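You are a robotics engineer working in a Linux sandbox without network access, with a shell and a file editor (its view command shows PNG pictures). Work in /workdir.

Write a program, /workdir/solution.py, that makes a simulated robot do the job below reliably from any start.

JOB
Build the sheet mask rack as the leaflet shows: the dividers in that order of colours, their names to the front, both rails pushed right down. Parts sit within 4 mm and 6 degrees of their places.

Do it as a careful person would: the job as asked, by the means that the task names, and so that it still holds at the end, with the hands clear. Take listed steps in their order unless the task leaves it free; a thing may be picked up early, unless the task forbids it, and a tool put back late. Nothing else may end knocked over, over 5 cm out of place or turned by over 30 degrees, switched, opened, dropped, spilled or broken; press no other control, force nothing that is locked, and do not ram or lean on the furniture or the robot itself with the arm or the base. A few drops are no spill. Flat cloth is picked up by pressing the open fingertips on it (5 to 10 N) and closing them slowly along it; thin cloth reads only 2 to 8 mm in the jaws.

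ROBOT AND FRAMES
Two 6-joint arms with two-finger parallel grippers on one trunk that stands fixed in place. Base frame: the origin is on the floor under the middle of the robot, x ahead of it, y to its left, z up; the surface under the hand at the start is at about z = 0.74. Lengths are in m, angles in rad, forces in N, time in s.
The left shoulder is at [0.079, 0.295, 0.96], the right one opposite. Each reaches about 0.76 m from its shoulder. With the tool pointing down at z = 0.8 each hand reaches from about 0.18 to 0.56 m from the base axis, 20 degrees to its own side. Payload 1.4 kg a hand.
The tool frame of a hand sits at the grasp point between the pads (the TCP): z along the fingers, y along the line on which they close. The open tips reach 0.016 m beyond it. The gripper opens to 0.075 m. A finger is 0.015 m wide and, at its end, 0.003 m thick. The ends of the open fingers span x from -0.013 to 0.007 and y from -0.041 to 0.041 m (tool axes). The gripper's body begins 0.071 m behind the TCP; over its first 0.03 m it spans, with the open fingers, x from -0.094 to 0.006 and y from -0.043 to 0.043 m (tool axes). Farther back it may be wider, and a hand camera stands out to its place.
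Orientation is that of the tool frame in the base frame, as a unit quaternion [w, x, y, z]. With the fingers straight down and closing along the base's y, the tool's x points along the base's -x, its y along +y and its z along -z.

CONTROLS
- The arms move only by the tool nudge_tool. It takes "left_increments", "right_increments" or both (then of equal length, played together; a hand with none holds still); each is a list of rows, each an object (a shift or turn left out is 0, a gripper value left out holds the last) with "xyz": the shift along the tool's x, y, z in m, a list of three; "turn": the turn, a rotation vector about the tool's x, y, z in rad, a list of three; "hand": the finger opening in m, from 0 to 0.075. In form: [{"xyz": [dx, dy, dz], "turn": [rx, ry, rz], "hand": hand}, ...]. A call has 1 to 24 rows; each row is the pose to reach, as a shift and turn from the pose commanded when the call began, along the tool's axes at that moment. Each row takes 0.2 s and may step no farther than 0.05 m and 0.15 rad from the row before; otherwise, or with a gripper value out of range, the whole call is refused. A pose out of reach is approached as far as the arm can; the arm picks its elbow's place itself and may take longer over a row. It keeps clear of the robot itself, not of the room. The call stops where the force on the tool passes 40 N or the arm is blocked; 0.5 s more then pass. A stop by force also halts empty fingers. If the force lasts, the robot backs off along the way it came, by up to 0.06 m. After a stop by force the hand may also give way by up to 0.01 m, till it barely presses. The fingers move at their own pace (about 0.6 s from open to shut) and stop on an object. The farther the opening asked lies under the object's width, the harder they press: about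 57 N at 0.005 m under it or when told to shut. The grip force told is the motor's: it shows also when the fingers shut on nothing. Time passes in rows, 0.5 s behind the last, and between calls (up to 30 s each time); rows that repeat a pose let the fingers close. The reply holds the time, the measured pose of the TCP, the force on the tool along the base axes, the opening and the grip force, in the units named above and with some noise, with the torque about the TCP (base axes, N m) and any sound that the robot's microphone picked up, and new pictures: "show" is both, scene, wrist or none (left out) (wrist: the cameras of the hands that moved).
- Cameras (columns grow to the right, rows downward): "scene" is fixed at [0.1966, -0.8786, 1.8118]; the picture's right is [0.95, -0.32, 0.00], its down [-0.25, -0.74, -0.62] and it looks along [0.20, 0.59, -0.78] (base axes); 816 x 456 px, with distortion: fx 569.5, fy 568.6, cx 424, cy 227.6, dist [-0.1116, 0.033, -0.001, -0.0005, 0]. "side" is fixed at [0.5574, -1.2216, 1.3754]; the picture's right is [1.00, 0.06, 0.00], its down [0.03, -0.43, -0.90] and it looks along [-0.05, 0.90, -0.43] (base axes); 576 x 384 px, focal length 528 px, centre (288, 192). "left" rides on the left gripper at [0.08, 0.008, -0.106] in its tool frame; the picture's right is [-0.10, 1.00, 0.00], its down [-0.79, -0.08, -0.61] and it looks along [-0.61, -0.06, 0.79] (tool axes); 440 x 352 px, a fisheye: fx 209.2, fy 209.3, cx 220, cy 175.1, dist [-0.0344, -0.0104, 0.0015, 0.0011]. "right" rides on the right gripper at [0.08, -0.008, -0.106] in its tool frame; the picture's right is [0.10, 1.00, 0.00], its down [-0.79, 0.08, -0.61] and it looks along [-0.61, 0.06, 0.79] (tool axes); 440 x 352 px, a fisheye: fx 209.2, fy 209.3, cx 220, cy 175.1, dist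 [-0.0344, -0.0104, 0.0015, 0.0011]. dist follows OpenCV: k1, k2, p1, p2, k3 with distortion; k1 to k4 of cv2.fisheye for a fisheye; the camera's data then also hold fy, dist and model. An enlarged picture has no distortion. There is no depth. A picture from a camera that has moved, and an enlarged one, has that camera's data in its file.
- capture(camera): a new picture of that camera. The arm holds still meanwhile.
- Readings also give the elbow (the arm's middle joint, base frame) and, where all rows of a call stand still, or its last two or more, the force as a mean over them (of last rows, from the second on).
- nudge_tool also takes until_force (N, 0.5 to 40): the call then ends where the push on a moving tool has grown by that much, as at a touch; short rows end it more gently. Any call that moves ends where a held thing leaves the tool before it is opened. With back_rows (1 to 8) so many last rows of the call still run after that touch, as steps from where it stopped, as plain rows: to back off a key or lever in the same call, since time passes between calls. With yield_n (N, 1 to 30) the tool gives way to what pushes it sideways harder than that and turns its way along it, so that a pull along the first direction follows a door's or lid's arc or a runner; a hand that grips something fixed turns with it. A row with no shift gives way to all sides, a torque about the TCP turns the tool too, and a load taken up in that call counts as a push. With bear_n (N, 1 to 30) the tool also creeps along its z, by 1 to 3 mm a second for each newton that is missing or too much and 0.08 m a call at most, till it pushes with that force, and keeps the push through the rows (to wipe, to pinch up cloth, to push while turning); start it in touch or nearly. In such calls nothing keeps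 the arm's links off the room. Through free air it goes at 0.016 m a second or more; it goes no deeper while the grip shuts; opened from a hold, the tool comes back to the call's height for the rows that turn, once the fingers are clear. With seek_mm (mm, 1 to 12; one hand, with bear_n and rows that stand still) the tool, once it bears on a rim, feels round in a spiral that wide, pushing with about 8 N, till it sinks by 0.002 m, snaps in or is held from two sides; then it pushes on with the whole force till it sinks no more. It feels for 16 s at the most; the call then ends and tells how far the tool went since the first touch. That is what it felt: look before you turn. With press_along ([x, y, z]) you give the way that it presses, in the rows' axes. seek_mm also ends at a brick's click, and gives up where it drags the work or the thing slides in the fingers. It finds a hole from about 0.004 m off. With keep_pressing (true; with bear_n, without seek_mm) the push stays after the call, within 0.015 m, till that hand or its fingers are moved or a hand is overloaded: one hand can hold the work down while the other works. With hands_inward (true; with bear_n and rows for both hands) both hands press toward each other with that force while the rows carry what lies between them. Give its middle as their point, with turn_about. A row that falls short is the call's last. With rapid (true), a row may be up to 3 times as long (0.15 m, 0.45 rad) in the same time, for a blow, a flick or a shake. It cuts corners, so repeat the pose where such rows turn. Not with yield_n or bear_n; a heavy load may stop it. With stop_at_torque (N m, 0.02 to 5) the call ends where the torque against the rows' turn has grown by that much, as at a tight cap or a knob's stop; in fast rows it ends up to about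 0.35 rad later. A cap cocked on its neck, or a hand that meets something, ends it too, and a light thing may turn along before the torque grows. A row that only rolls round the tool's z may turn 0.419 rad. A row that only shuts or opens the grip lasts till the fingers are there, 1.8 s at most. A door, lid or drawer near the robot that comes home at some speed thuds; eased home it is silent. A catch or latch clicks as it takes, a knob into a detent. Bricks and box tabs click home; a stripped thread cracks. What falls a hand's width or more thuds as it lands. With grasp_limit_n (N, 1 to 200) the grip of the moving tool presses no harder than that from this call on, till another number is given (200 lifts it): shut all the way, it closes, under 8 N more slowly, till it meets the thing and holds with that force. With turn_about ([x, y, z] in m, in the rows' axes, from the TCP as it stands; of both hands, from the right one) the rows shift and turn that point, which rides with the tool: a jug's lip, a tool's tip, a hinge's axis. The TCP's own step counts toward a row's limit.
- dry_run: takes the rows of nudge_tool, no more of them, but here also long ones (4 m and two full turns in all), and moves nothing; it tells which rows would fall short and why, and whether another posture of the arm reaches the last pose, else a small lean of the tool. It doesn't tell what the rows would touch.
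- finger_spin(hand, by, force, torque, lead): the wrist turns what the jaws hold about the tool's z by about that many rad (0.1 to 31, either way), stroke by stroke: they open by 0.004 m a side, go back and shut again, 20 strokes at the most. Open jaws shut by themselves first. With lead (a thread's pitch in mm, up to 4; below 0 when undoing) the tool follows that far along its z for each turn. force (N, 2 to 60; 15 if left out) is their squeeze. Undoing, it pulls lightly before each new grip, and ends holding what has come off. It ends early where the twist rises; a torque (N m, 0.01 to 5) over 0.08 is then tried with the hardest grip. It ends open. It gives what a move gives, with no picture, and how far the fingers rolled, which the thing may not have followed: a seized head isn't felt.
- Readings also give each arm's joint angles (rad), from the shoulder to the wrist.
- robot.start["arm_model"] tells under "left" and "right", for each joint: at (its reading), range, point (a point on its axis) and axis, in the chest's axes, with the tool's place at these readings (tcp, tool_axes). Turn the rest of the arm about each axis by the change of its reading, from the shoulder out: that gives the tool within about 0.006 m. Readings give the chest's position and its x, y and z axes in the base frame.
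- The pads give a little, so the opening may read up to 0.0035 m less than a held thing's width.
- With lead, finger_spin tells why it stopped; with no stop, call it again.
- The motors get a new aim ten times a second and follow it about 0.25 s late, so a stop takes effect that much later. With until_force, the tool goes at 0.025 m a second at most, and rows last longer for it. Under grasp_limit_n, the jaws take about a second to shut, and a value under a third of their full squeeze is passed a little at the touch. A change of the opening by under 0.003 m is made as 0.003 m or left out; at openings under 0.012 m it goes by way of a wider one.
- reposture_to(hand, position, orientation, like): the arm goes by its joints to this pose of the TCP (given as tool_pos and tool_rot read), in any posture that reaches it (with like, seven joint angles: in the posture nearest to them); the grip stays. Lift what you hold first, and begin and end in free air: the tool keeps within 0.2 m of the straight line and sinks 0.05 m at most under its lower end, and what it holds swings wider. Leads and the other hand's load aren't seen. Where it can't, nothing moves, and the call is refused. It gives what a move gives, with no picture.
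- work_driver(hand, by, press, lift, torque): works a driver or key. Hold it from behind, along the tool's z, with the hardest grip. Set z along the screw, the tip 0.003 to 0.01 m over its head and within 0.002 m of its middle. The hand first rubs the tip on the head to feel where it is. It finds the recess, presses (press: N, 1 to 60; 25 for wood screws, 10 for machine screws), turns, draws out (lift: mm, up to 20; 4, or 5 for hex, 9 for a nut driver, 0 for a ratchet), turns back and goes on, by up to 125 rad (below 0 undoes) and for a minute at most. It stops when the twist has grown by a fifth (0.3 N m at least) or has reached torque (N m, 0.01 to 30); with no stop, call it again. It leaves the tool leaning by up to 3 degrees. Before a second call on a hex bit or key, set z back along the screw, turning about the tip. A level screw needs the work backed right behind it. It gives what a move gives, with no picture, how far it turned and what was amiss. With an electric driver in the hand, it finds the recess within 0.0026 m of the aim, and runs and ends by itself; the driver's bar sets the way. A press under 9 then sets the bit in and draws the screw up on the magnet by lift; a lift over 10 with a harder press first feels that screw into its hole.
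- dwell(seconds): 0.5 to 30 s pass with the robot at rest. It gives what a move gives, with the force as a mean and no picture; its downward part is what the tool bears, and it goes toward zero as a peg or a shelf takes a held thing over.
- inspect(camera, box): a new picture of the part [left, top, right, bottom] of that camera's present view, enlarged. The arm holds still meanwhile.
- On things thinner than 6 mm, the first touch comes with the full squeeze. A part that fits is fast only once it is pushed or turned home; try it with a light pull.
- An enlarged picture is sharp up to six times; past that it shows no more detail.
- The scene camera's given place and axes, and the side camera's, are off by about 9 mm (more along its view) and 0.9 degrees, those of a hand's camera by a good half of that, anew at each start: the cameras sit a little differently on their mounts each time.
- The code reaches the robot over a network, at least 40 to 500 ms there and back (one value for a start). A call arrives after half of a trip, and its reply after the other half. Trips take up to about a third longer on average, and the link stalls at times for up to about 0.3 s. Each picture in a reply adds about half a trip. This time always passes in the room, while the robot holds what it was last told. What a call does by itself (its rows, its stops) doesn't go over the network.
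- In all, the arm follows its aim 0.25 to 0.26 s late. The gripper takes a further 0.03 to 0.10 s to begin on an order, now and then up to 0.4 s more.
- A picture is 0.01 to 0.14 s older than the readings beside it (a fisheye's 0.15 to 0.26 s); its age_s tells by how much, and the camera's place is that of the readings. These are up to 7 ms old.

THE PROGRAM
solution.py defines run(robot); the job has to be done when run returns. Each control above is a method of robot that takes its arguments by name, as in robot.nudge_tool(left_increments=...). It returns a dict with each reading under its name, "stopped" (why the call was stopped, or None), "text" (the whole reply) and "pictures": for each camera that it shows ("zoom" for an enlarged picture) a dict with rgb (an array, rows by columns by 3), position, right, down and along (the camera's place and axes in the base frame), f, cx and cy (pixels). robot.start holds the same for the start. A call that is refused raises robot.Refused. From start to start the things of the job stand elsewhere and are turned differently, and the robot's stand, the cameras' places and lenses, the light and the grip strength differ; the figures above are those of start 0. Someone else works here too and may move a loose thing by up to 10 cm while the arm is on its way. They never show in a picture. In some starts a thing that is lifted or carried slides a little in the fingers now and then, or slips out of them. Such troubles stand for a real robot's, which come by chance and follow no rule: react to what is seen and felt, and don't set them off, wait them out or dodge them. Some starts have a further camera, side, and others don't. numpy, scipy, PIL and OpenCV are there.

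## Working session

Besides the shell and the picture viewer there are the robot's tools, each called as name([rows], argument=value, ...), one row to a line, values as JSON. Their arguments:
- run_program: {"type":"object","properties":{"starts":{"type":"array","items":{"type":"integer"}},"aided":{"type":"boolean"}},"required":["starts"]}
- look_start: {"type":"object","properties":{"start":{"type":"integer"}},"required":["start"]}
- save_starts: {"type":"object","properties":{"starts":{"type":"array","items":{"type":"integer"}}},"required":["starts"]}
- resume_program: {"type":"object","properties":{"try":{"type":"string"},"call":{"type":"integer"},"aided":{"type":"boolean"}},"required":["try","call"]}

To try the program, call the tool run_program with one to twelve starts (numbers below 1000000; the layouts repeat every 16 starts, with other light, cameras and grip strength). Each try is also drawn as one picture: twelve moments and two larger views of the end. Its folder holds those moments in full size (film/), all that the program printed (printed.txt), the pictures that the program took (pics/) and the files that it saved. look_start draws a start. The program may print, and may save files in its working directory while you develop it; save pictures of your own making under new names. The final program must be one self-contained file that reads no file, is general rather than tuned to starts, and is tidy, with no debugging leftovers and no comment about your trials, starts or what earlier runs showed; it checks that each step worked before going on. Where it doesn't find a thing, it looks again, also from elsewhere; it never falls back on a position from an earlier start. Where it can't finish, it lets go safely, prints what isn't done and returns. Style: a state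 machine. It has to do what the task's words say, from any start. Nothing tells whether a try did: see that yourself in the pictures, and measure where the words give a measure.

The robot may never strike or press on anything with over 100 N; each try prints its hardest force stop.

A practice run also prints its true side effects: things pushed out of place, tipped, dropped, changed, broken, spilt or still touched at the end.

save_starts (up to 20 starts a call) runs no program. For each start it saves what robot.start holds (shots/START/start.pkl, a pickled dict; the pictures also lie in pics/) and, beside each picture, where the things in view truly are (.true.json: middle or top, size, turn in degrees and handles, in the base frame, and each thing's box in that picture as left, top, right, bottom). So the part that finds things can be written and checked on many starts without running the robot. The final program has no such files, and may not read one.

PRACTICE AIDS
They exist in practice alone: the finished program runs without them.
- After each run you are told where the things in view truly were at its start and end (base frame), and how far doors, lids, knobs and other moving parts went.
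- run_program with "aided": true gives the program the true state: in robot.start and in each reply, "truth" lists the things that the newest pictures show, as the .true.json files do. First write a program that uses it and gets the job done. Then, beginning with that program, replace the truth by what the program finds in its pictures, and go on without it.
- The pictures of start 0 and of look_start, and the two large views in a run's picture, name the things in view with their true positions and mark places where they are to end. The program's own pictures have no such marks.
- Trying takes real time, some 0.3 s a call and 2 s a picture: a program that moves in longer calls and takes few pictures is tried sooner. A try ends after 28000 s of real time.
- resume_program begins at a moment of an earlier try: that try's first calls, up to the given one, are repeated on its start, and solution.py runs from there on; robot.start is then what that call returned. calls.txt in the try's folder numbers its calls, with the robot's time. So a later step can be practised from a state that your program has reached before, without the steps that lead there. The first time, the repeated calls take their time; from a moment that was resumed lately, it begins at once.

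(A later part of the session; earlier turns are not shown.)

```bash
cd /workdir && ls && wc -l src/* && cat src/a_geometry.py src/b_shapes.py
```

```text
__pycache__
_dev.py
_lib.py
build.sh
chk.py
col.py
dev
dry.py
dry_extra.py
drysum.sh
dv.py
ed.py
exp
fin.py
forces.py
ik2.py
kin.py
mont.py
mounts.pkl
pics
pj.py
reach.py
reach2.py
regress.py
rp.py
runs
shots
solution.py
src
src_016
start0
summ.sh
t1.py
t10.py
t11.py
t12.py
t13.py
t14.py
t15.py
t2.py
t20.py
t21.py
t22.py
t23.py
t24.py
t25.py
t26.py
t27.py
t28.py
t3.py
t4.py
t5.py
t6.py
t7.pkl
t7.py
t8.py
t9.py
tr.py
ut.py
v
vz.py
   85 src/a_geometry.py
  270 src/b_shapes.py
  254 src/c_vision.py
  219 src/d_arm.py
  347 src/e_cell.py
  275 src/f_planner.py
  552 src/g_job.py
 2002 total
"""Builds the sheet mask rack.

The hand cameras keep a model of the table up to date by fitting the parts' edges to their
pictures. The right hand sets every part while the left hand watches from the side; parts from
the left tray are handed over first. Every part's frame has x to the back, y to the left, z up.
"""
import itertools
from collections import Counter
from contextlib import contextmanager, suppress
from functools import cache
from operator import itemgetter

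import cv2
import numpy as np
from scipy.optimize import linear_sum_assignment
from scipy.sparse.csgraph import dijkstra
from scipy.spatial.transform import Rotation

MM = 0.001
DEG = np.pi / 180
EX, EY, EZ = np.eye(3)
TABLE = 0.74


# ---------------------------------------------------------------------------------- geometry

def frame(position=(0, 0, 0), turn=(0, 0, 0)):
    """The pose with this position and rotation vector."""
    pose = np.eye(4)
    pose[:3, :3] = Rotation.from_rotvec(turn).as_matrix()
    pose[:3, 3] = position
    return pose


def from_axes(position, *axes):
    u, _, vt = np.linalg.svd(np.column_stack(axes))
    pose = frame(position)
    pose[:3, :3] = u @ vt
    return pose


def invert(pose):
    return np.linalg.inv(pose)


def transform(pose, points):
    """Points through one pose, or through each of a stack of poses."""
    points = np.asarray(points, float)
    origin = pose[..., :3, 3] if points.ndim == 1 else pose[..., None, :3, 3]
    return points @ np.swapaxes(pose[..., :3, :3], -1, -2) + origin


def difference(a, b):
    """Shift and turn that lead from pose a to pose b, along a's axes."""
    step = invert(a) @ b
    return np.r_[step[:3, 3], Rotation.from_matrix(step[:3, :3]).as_rotvec()]


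def moved(pose, step):
    return pose @ frame(step[:3], step[3:])


def shifted(pose, shift):
    """The pose shifted along the room's axes."""
    return frame(shift) @ pose


def unit(vectors):
    return vectors / np.maximum(np.linalg.norm(vectors, axis=-1, keepdims=True), 1e-12)


def upright(pose):
    """The pose with its z axis set straight up."""
    left = unit(pose[:3, 1] * [1, 1, 0])
    return from_axes(pose[:3, 3], np.cross(left, EZ), left, EZ)


def spread(shift, turn):
    """Six standard deviations, given in millimetres and degrees."""
    return np.r_[np.broadcast_to(shift, 3) * MM, np.broadcast_to(turn, 3) * DEG]


def tool_pose(position, heading, lean):
    """Fingers down, the camera's side towards heading, the tips swung away from it by lean."""
    return frame(position, EZ * heading) @ frame(turn=EY * lean) @ frame(turn=EX * np.pi)


# ------------------------------------------------------------------------------------ shapes

OUTLINE, DARK, SEAM = range(3)
EDGE_STEP = 4 * MM
BACK_OFF = frame(EZ * -45 * MM)


def box_distance(points, low, high):
    beyond = np.maximum(np.multiply(low, MM) - points, points - np.multiply(high, MM))
    return np.linalg.norm(np.maximum(beyond, 0), axis=-1) + np.minimum(beyond.max(-1), 0)


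def rod_distance(points, a, b, radius):
    along = b - a
    share = np.clip(((points - a) * along).sum(-1) / (along * along).sum(-1), 0, 1)
    return np.linalg.norm(points - a - share[..., None] * along, axis=-1) - radius


def lattice(*axes):
    return np.array(list(itertools.product(*axes)), float)


class Shape:
    """A rigid form: edges to look for, a signed distance and points on its surface.

    Measures are given in millimetres and kept in metres.
    """

    def __init__(self, low, high):
        self.low, self.high = np.multiply(low, MM), np.multiply(high, MM)
        self.edges = np.zeros((0, 14))
        self.surface = self.face = np.zeros((0, 3))

    def add_edge(self, a, b, face, other_face, kind=OUTLINE, weight=1.0):
        a, b = np.multiply(a, MM), np.multiply(b, MM)
        length = np.linalg.norm(b - a)
        count = max(1, round(length / EDGE_STEP))
        points = a + (np.arange(count)[:, None] + 0.5) / count * (b - a)
        rest = np.r_[(b - a) / count, face, other_face, kind, weight]
        self.edges = np.vstack([self.edges, np.c_[points, np.tile(rest, (count, 1))]])

    def add_loop(self, corners, face, kind=OUTLINE, weight=1.0, inward=False):
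        """The edges round a face; the corners run anticlockwise about the face's normal."""
        corners = np.asarray(corners, float)
        for a, b in zip(corners, np.roll(corners, -1, 0)):
            side = unit(np.cross(b - a, face))
            self.add_edge(a, b, face, -side if inward else side, kind, weight)

    def backed_off(self, grips):
        """The poses from which the hand goes straight to these grips on the shape."""
        return grips @ BACK_OFF


class Board(Shape):
    """A flat part: an outline in y and z, with a thickness along x."""

    CELL, BORDER = 0.5, 30

    def __init__(self, outline, thickness):
        self.outline = outline = np.array(outline, float)
        half = thickness / 2
        super().__init__([-half, *outline.min(0)], [half, *outline.max(0)])
        self.add_loop(np.insert(outline, 0, half, 1), EX)
        self.add_loop(np.insert(outline, 0, -half, 1)[::-1], -EX)
        sides = unit(np.cross(np.insert(np.roll(outline, -1, 0) - outline, 0, 0, 1), EX))
        for corner, before, after in zip(outline, np.roll(sides, 1, 0), sides):
            if np.cross(before, after)[0] > 0.5:
                self.add_edge([-half, *corner], [half, *corner], before, after)
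        self.origin = outline.min(0) - self.BORDER
        mask = np.zeros(((np.ptp(outline, axis=0) + 2 * self.BORDER) / self.CELL).astype(int)[::-1], np.uint8)
        cv2.fillPoly(mask, [np.round((outline - self.origin) / self.CELL).astype(np.int32)], 1)
        outside, inside = (cv2.distanceTransform(m, cv2.DIST_L2, 5) for m in (1 - mask, mask))
        self.field = (outside - inside + 0.5) * self.CELL * MM
        grid = lattice([0], np.arange(-96, 97, 12) * MM, np.arange(6, 135, 12) * MM)
        rim = self.edges[self.edges[:, 6] > 0.9, :3][::2] * [0, 1, 1]
        self.face = grid[self.face_distance(grid) < -2 * MM]
        self.surface = np.vstack([rim, self.face])

    def face_distance(self, points):
        cell = (points[..., 1:] / MM - self.origin) / self.CELL
        index = np.clip(np.round(cell), 0, np.array(self.field.shape[::-1]) - 1).astype(int)
        return self.field[index[..., 1], index[..., 0]] + np.abs(cell - index).max(-1).round() * self.CELL * MM

    def distance(self, points):
        return np.maximum(np.abs(points[..., 0]) - self.high[0], self.face_distance(points))

    def backed_off(self, grips):
        """Back along the fingers or straight up, whichever takes them off the faces sooner."""
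        ways = np.stack([-grips[:, :3, 2], np.tile(EZ, (len(grips), 1))], 1)
        shifts = np.hstack([ways * step * MM for step in range(45, 131, 5)])
        outline = transform(grips, FingerShape.RIM)
        free = self.face_distance(outline[:, None] + shifts[:, :, None]).min(2) > 6 * MM
        poses = grips.copy()
        poses[:, :3, 3] += shifts[np.arange(len(grips)), free.argmax(1)]
        return poses


def plate_shape(shoulder, tab=None):
    side = [(79, 0), (79, 70), (73, 70), (73, 62), (60, 62), (60, 68), (58, 72),
            (58, shoulder - 4), (54, shoulder)]
    top = [] if tab is None else [(tab + 19, shoulder), (tab + 17, shoulder + 18),
                                  (tab - 17, shoulder + 18), (tab - 19, shoulder)]
    return Board(side + top + [(-y, z) for y, z in side[::-1]], 4)


GROOVES = np.arange(84, -85, -28)


def rail_shape():
    notch = [(-5.3, 0), (-2.35, 4.5), (-2.35, 11), (2.35, 11), (2.35, 4.5), (5.3, 0)]
    teeth = [(y + dy, z) for y in GROOVES[::-1] for dy, z in notch]
    return Board([(-97, 4.5), (-94, 0)] + teeth + [(94, 0), (97, 4.5), (97, 23), (-97, 23)], 12)


class BaseShape(Shape):
    # Where plates stand, the height of its outline, and where a fingertip pulls and pushes it.
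    SLOTS, FLOOR, TOP = GROOVES * MM, 7 * MM, 23 * MM
    HOOKS = np.array([(-84, 0, 16), (-110, 0, 12)]) * MM

    def __init__(self):
        super().__init__([-104, -90, 0], [104, 90, 23])
        corners = np.array([(104, 90), (-104, 90), (-104, -90), (104, -90)])
        self.add_loop(np.insert(corners, 2, 23, 1), EZ, weight=1.5)
        self.add_loop(np.insert(corners, 2, 0, 1)[::-1], -EZ, weight=0.5)
        for x, side in itertools.product(GROOVES, (-1, 1)):
            wall = x + side * 2.35
            self.add_edge([wall, -78, 21.5], [wall, 78, 21.5], EZ, -side * EX, DARK, 0.7)
            self.add_edge([x - 2, side * 80, 21.5], [x + 2, side * 80, 21.5], EZ, -side * EY, DARK, 2)
        self.surface = lattice(np.linspace(-104, 104, 12), np.linspace(-90, 90, 10), [23]) * MM
        self.face = lattice(GROOVES[1:] + 14, range(-70, 71, 20), [23]) * MM

    def distance(self, points):
        return box_distance(points, [-104, -90, -50], [104, 90, 21.4])


class TrayShape(Shape):
    SLOTS, FLOOR, TOP = np.array([105, 60, 15, -30]) * MM, 4 * MM, 12 * MM
    HOOKS = np.array([(-131, 0, 7.5), (131, 0, 7.5)]) * MM

    def __init__(self):
        super().__init__([-140, -115, 0], [140, 115, 20])
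        self.add_loop(self.ring(0, 12), EZ)
        self.add_loop(self.ring(3, 12), EZ, SEAM, 0.5, inward=True)
        self.add_loop(self.ring(0, 0)[::-1], -EZ, weight=0.5)
        self.surface = self.edges[self.edges[:, 12] == SEAM, :3][::3]
        self.face = lattice(range(-125, 126, 25), [-100, -85, -55, 55, 85, 100], [4]) * MM

    @staticmethod
    def ring(inset, height, radius=12):
        angles = np.radians(np.repeat([0, 90, 180, 270], 3) + np.tile([0, 45, 90], 4))
        centres = np.repeat([(1, 1), (-1, 1), (-1, -1), (1, -1)], 3, 0) * [140 - radius, 115 - radius]
        return np.insert(centres + (radius - inset) * np.c_[np.cos(angles), np.sin(angles)], 2, height, 1)

    def distance(self, points):
        dish = np.maximum(box_distance(points, [-139, -114, -50], [139, 114, 12]),
                          -box_distance(points, [-137, -112, 4], [137, 112, 90]))
        return np.minimum(dish, box_distance(points, [-38, -45, 0], [113, 45, 20]))


class FingerShape(Shape):
    """One finger, its pad at y = 0 and its back on the given side."""

    PROFILE = np.array([(-96, -55), (-75, -51), (-57, -43), (-45, -32), (-5, 16)])
    BACK = np.array([(-53, 25.5), (-15, 8), (16, 3.3)])
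    RIM = np.vstack([np.linspace([-5, 0, 16], [-57, 0, -43], 6), np.linspace([7, 0, 16], [7, 0, -40], 4)]) * MM

    def __init__(self, side):
        super().__init__([-96, min(0, 26 * side), -64], [7, max(0, 26 * side), 16])
        self.side = side
        outline = [([6, 0.8, 14.7], [6, 2.2, 14.7], -EZ, 6), ([6, 2.35, 13], [7, 6.4, -13], -EY, 1.5),
                   ([7, 6.4, -13], [8.5, 20.8, -50], -EY, 0.7), ([-9, -0.4, 13], [-48, 1.9, -30], EY, 0.5)]
        mirror = np.array([1, side, 1])
        for a, b, dark_side, weight in outline:
            self.add_edge(a * mirror, b * mirror, unit(EX - EZ), dark_side * mirror, DARK, weight)
        profile = np.vstack([self.PROFILE, [(-25, -8), (7, 16), (7, -15), (7, -53)]])
        thickness = np.interp(profile[:, 1], *self.BACK.T)
        self.surface = np.vstack([np.insert(profile, 1, y, 1) for y in (0, side * thickness)]) * MM

    def distance(self, points):
        x, y, z = np.moveaxis(points / MM, -1, 0)
        profile = np.maximum.reduce([x - 7, -96 - x, z - 16, -64 - z,
                                     0.7 * (z - np.interp(x, *self.PROFILE.T))])
        across = np.maximum(-self.side * y, 0.92 * (self.side * y - np.interp(z, *self.BACK.T)))
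        return np.maximum(profile, across) * MM


class PalmShape(Shape):
    """The gripper's body with its motors and the camera on its stalk."""

    RODS = np.array([[-44, 0, -100, -44, 0, -175], [-20, 0, -126, 80, 0, -126],
                     [89, -3, -121, 89, 3, -121]]).reshape(3, 2, 3) * MM
    RADII = np.array([33, 6, 17]) * MM

    def __init__(self):
        super().__init__([-96, -42, -208], [106, 42, -64])
        self.surface = np.vstack([lattice([-96, -44, 7], [-42, 0, 42], [-88, -64]),
                                  lattice([-72, -16], [-20, 20], [-120, -155, -190]),
                                  lattice([77, 103], [-15, 15], [-135, -108]),
                                  [(20, 0, -126), (50, 0, -126)]]) * MM

    def distance(self, points):
        rods = [rod_distance(points, a, b, radius) for (a, b), radius in zip(self.RODS, self.RADII)]
        return np.minimum.reduce(rods + [box_distance(points, [-96, -42, -88], [7, 42, -64])])


GRIPPER = (FingerShape, PalmShape)


class Body:
    """A thing of the model, placed relative to the body that carries it."""

    def __init__(self, name, shape=None, colour=None, parent=None, local=np.eye(4)):
        self.name, self.shape, self.colour = name, shape, colour
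        self.parent, self.local = parent, local

    @property
    def pose(self):
        return self.local if self.parent is None else self.parent.pose @ self.local

    @property
    def rest_pose(self):
        """The pose that counts for keeping clear of it."""
        return self.pose

    @contextmanager
    def imagined_at(self, local):
        before, self.local = self.local, local
        try:
            yield
        finally:
            self.local = before

    def attach(self, parent):
        self.local = self.pose if parent is None else invert(parent.pose) @ self.pose
        self.parent = parent

    def rides_on(self, body):
        return self is body or (self.parent is not None and self.parent.rides_on(body))

    def blocks(self, eye, points, margin):
        """Which of the points this body hides from the eye."""
        into = invert(self.pose)
        eye = transform(into, eye)
        rays = transform(into, points) - eye
        rays[rays == 0] = 1e-9
        near, far = (self.shape.low - margin - eye) / rays, (self.shape.high + margin - eye) / rays
        enter = np.maximum(np.minimum(near, far).max(1), 0.04 / np.linalg.norm(rays, axis=1))
        leave = np.minimum(np.maximum(near, far).min(1), 1 - 2 * MM / np.linalg.norm(rays, axis=1))
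        hit = enter < leave
        steps = np.linspace(enter[hit], leave[hit], 8 if isinstance(self.shape, Board) else 24)
        hit[hit] = (self.shape.distance(eye + steps[..., None] * rays[hit]) < margin).any(0)
        return hit


def places_of(*bodies):
    return {body: body.local for body in bodies}


def restore(places):
    for body, local in places.items():
        body.local = local


def keep_best(trials):
    """Restores the places of the best of these (score, places) pairs and returns its score."""
    score, places = max(trials, key=itemgetter(0))
    restore(places)
    return score
```

```bash
cd /workdir && cat src/c_vision.py
```

```text
# ------------------------------------------------------------------------------------ vision

# The stretch of log chroma (red over green, blue over both) that each colour covers from its
# palest to its fullest, and the darkest and brightest it gets.
COLOURS = {
    "white": ((-0.02, -0.02), (0.05, -0.15), 35, 255),
    "grey": ((0.02, -0.08), (0.06, -0.17), 45, 255),
    "wood": ((0.17, -0.38), (0.30, -0.75), 25, 255),
    "olive": ((0.12, -0.28), (0.28, -0.85), 0, 95),
    "honey": ((0.18, -0.65), (0.30, -1.90), 15, 255),
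    "pomegranate": ((0.24, -0.14), (0.90, -0.08), 15, 255),
    "aloe": ((-0.12, -0.22), (-1.10, -0.32), 10, 255),
    "cucumber": ((-0.14, -0.10), (-1.50, 0.58), 10, 255),
    "blueberry": ((0.00, 0.05), (-0.35, 0.85), 10, 255),
}
TRAY_TINT = np.exp([0.06, 0.02, -0.08])


def likeness(rgb, colour):
    """From 0 to 1: how much each pixel is of that colour."""
    if colour is None:
        return np.ones(rgb.shape[:-1])
    pale, full, darkest, brightest = COLOURS[colour]
    red, green, blue = np.moveaxis(np.log(rgb + 6), -1, 0)
    chroma = np.stack([red - green, blue - (red + green) / 2], -1)
    miss = rod_distance(chroma, np.array(pale), np.array(full), 0)
    tolerance = 0.07 + 0.12 * np.linalg.norm(chroma - COLOURS["white"][1], axis=-1)
    light = rgb.mean(-1)
    outside = np.maximum(np.maximum(darkest - light, light - brightest), 0)
    return np.exp(-(miss / tolerance) ** 2 - (outside / 20) ** 2)


class Camera(Body):
    """A camera on a hand; its gains take the colour cast out of its pictures."""

    gains = np.ones(3, np.float32)


class View:
    """One picture, taken by a camera of the model."""

    def __init__(self, picture, camera):
        self.camera = camera
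        self.rgb = cv2.GaussianBlur(picture["rgb"] * camera.gains, (0, 0), 0.7)
        self.size = np.array(self.rgb.shape[1::-1])
        self.focal = np.array([picture["f"], picture.get("fy", picture["f"])])
        self.centre = np.array([picture["cx"], picture["cy"]])
        self.bend = picture.get("dist")

    def project(self, points):
        """The pixels of points in the room; what the lens cannot see lands far outside."""
        local = transform(invert(self.camera.pose), points)
        off_axis = np.maximum(np.linalg.norm(local[..., :2], axis=-1), 1e-9)
        angle = np.arctan2(off_axis, local[..., 2])
        if self.bend is None:
            radius = np.tan(np.minimum(angle, 1.5))
        else:
            radius = angle * np.polyval([*self.bend[::-1], 1], angle ** 2) + 10 * (angle > 1.03)
        return local[..., :2] * (radius / off_axis)[..., None] * self.focal + self.centre

    def contains(self, pixels, border=2):
        return ((pixels > border) & (pixels < self.size - 1 - border)).all(-1)

    def sample(self, pixels, image=None):
        return cv2.remap(self.rgb if image is None else image, pixels.astype(np.float32), None,
                         cv2.INTER_LINEAR, borderMode=cv2.BORDER_REPLICATE)

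    def hidden(self, points, bodies, owner=None):
        eye = self.camera.pose[:3, 3]
        hidden = np.zeros(len(points), bool)
        for body in bodies:
            gripper = isinstance(body.shape, GRIPPER)
            margin = -0.4 * MM if body is owner else 1.5 * MM if gripper else 0.0
            hidden[~hidden] = body.blocks(eye, points[~hidden], margin)
        return hidden

    def colours(self, body, points, bodies):
        """The colours of those of a body's points that are in sight."""
        points = transform(body.pose, points)
        pixels = self.project(points)
        return self.sample(pixels[None])[0][self.contains(pixels) & ~self.hidden(points, bodies, body)]


class Traces:
    """Points on the model's edges in one view, and the picture's edges that lie across them."""

    KEPT = 6

    def __init__(self, view, body, bodies):
        self.view, self.body = view, body
        pose, edges = body.pose, body.shape.edges
        points = transform(pose, edges[:, :3])
        step, face, other = (edges[:, i:i + 3] @ pose[:3, :3].T for i in (3, 6, 9))
        sight = unit(view.camera.pose[:3, 3] - points)
        facing, other_facing = (face * sight).sum(1), (other * sight).sum(1)
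        pixels = view.project(points)
        kind = edges[:, 12]
        keep = np.where(kind == OUTLINE, np.maximum(facing, other_facing) > 0, facing > 0.3)
        keep &= view.contains(pixels, 4)
        keep[keep] = ~view.hidden(points[keep], bodies, body)
        self.kind = np.where((kind == OUTLINE) & (np.minimum(facing, other_facing) > 0), SEAM, kind)[keep]
        self.points, self.pixels = points[keep], pixels[keep]
        slopes = np.stack([view.project(self.points + axis * 1e-5) - self.pixels for axis in np.eye(3)], -1) / 1e-5
        along = np.einsum("nij,nj->ni", slopes, step[keep])
        outward = np.where(kind[:, None] == DARK, other, face + other)[keep]
        self.across = unit(along[:, ::-1] * [1, -1])
        self.across *= np.sign(np.einsum("ni,nij,nj->n", self.across, slopes, outward) + 1e-9)[:, None]
        self.slope = np.einsum("ni,nij->nj", self.across, slopes)
        self.weight = edges[keep, 13] * np.minimum(np.linalg.norm(along, axis=1) / 6, 1)
        self.weight *= np.where(self.kind == SEAM, 0.4, 1)

    def leverage(self, body):
        """Pixels across the edges for each of the body's six motions."""
        sign = int(self.body.rides_on(body)) - int(self.view.camera.rides_on(body))
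        pose = body.pose
        moment = np.cross(self.points - pose[:3, 3], self.slope)
        return sign * np.hstack([self.slope @ pose[:3, :3], moment @ pose[:3, :3]])

    def search(self, reach):
        """The offsets and strengths of the best picture edges within reach of each point."""
        taps = np.arange(-reach - 4, reach + 5)
        line = self.pixels[:, None] + taps[:, None] * self.across[:, None]
        along = self.across[:, None, ::-1] * [1, -1]
        rgb = sum(self.view.sample(line + k * along) for k in (-1.5, 0, 1.5)) / 3
        change = rgb[:, 5:-3] - rgb[:, 3:-5]
        steep = np.where(self.kind[:, None] == DARK, np.maximum(-change.mean(2), 0),
                         np.sqrt((change ** 2).mean(2)))
        contrast = np.maximum(steep - 1.5, 0) / (rgb[:, 4:-4].mean(2) + 15)
        like = likeness(rgb, self.body.colour)
        inner, outer = like[:, 2:-6], like[:, 7:-1]
        strength = contrast / (contrast + 0.07) * np.select(
            [self.kind[:, None] == OUTLINE, self.kind[:, None] == SEAM],
            [(0.45 + 0.55 * inner) * (1 - 0.4 * outer), 0.45 + 0.55 * np.minimum(inner, outer)],
            contrast / (contrast + 0.1) * 1.3)
        before, here, after = steep[:, :-2], steep[:, 1:-1], steep[:, 2:]
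        peak = (here > before) & (here >= after) & self.view.contains(line[:, 5:-5])
        offsets = taps[5:-5] + 0.5 * (after - before) / np.maximum(2 * here - before - after, 1e-6) * peak
        strength = strength[:, 1:-1] * peak
        best = np.argsort(-strength * (1 - 0.3 * np.abs(offsets) / reach), axis=1)[:, :self.KEPT]
        return np.take_along_axis(offsets, best, 1), np.take_along_axis(strength, best, 1)


def agreement(offsets, strengths, shift, width):
    return strengths * np.exp(-0.5 * ((offsets - shift[:, None]) / width) ** 2)


def scatter_search(lever, weight, offsets, strengths, reach):
    """The motion (in standard deviations) that lays most edges right, by the cross-entropy method."""
    random = np.random.default_rng(0)
    bins = np.arange(-reach, reach + 1)
    gains, directions = np.linalg.eigh((lever * weight[:, None]).T @ lever / weight.sum())
    directions = directions[:, gains > 0.05]
    if not directions.size:
        return np.zeros(lever.shape[1])
    lever = (lever @ directions).astype(np.float32)
    mean, cover = np.zeros(directions.shape[1]), np.eye(directions.shape[1]) * 1.3
    for width in np.geomspace(max(reach / 7, 2), 1.5, 8):
        table = (strengths[..., None] * np.exp(-0.5 * ((offsets[..., None] - bins) / width) ** 2)).max(1)
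        table[:, [0, -1]] = 0
        table = (table * weight[:, None]).astype(np.float32)
        trials = random.multivariate_normal(mean, cover, 500)
        trials[0] = mean
        index = np.clip(trials.astype(np.float32) @ lever.T + (reach + 0.5), 0, 2 * reach).astype(np.int32)
        score = table.ravel()[index + np.arange(len(table)) * len(bins)].sum(1) / weight.sum()
        elite = trials[np.argsort(0.001 * (trials ** 2).sum(1) - score)[:40]]
        mean, cover = elite[:15].mean(0), 0.25 * cover + np.atleast_2d(np.cov(elite.T))
    return directions @ mean


def fit(views, bodies, targets, free, rough=True):
    """Moves the free bodies till the targets' edges lie on those of the pictures.

    free maps each body to the standard deviations of its six motions.
    """
    origin = {body: body.local for body in free}
    sigma = np.concatenate(list(free.values()))
    for first in (rough, False, False):
        traces = [Traces(view, target, bodies) for view in views for target in targets]
        traces = [trace for trace in traces if trace.weight.sum() > 0.1]
        if not traces:
            return
        lever = np.vstack([np.hstack([trace.leverage(body) for body in free]) for trace in traces]) * sigma
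        weight = np.concatenate([trace.weight for trace in traces])
        reach = int(np.clip(2.5 * np.percentile(np.linalg.norm(lever, axis=1), 90), 8, 48)) if first else 8
        offsets, strengths = (np.vstack(part) for part in zip(*(trace.search(reach) for trace in traces)))
        strayed = np.concatenate([difference(origin[body], body.local) for body in free]) / np.maximum(sigma, 1e-9)
        strayed[sigma == 0] = 0
        motion = scatter_search(lever, weight, offsets, strengths, reach) if first else np.zeros(len(sigma))
        for width in (3, 2.5, 2, 1.5, 1.2, 1, 1) if first else (1.5, 1.2, 1, 0.9, 0.9):
            votes = agreement(offsets, strengths, lever @ motion, width)
            total = votes.sum(1)
            aim = (votes * offsets).sum(1) / (total + 1e-9)
            trust = weight * total / (total + 0.15) / width ** 2
            motion = np.linalg.solve((lever * trust[:, None]).T @ lever + np.eye(len(sigma)),
                                     lever.T @ (trust * aim) - strayed)
        for body, step in zip(free, (motion * sigma).reshape(-1, 6)):
            body.local = moved(body.local, step)


def support(views, bodies, targets):
    """How much of the targets' edges is in sight, and the share of it that the pictures bear out."""
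    seen = matched = 0.0
    for view, target in itertools.product(views, targets):
        trace = Traces(view, target, bodies)
        if len(trace.weight):
            best = agreement(*trace.search(5), np.zeros(len(trace.weight)), 1.0).max(1)
            seen += trace.weight.sum()
            matched += trace.weight @ np.minimum(best / 0.2, 1)
    return seen, matched / (seen + 2)


def sweep(view, body, bodies, plane, extent, turns, count=3):
    """The likeliest poses of a body that can slide and turn in the x-y plane of a pose.

    The picture is laid out on that plane and matched with the body's edges and colour there.
    """
    cell = 2 * MM
    into = invert(plane) @ body.pose
    edges = body.shape.edges
    points, steps = transform(into, edges[:, :3]), edges[:, 3:6] @ into[:3, :3].T
    flat = (np.abs(points[:, 2]) < 2.5 * MM) & (np.abs(steps[:, 2]) < 1 * MM)
    points, steps = points[flat, :2], steps[flat, :2]
    inside = transform(into, body.shape.face)[:, :2]
    half = int(np.linalg.norm(points, axis=1).max() / cell) + 3
    axes = [np.arange(-int(e / cell) - half, int(e / cell) + half + 1) * cell for e in extent]
    grid = transform(plane, np.stack([*np.meshgrid(*axes), np.zeros((len(axes[1]), len(axes[0])))], -1).reshape(-1, 3))
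    pixels = view.project(grid)
    seen = view.contains(pixels)
    seen[seen] = ~view.hidden(grid[seen], [other for other in bodies if isinstance(other.shape, GRIPPER)])
    seen = cv2.erode(seen.reshape(len(axes[1]), -1).astype(np.float32), np.ones((3, 3)))
    rgb = view.sample(pixels.reshape(*seen.shape, 2))
    dx, dy = (cv2.Sobel(rgb, -1, *order) / 4 / (rgb.mean(2, keepdims=True) + 15) for order in ((1, 0), (0, 1)))
    grain = ((dx + 1j * dy) ** 2).mean(2)
    grain /= np.abs(grain) + 0.08 ** 2
    maps = np.dstack([grain.real, grain.imag, likeness(rgb, body.colour) - 0.3]) * seen[..., None]
    maps = cv2.GaussianBlur(maps.astype(np.float32), (0, 0), 1.0)
    found = []
    for turn in turns:
        spin = frame(turn=EZ * turn)[:2, :2]
        model = -((steps @ spin.T) @ [1, 1j]) ** 2
        model /= np.abs(model) * len(model)
        template = np.zeros((2 * half + 1, 2 * half + 1, 3), np.float32)
        for channel, places, values in ((0, points, model.real), (1, points, model.imag), (2, inside, 0.5 / len(inside))):
            columns, rows = (np.round(places @ spin.T / cell).astype(int) + half).T
            np.add.at(template, (rows, columns, channel), values)
        _, score, _, (column, row) = cv2.minMaxLoc(cv2.matchTemplate(maps, template, cv2.TM_CCORR))
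        found.append((score, axes[0][column + half], axes[1][row + half], turn))
    best = []
    for _, *place in sorted(found, reverse=True):
        if all((np.abs(np.subtract(place, other)) > [12 * MM, 12 * MM, 7 * DEG]).any() for other in best):
            best.append(place)
    return [plane @ frame([x, y, 0], EZ * turn) @ into for x, y, turn in best[:count]]
```

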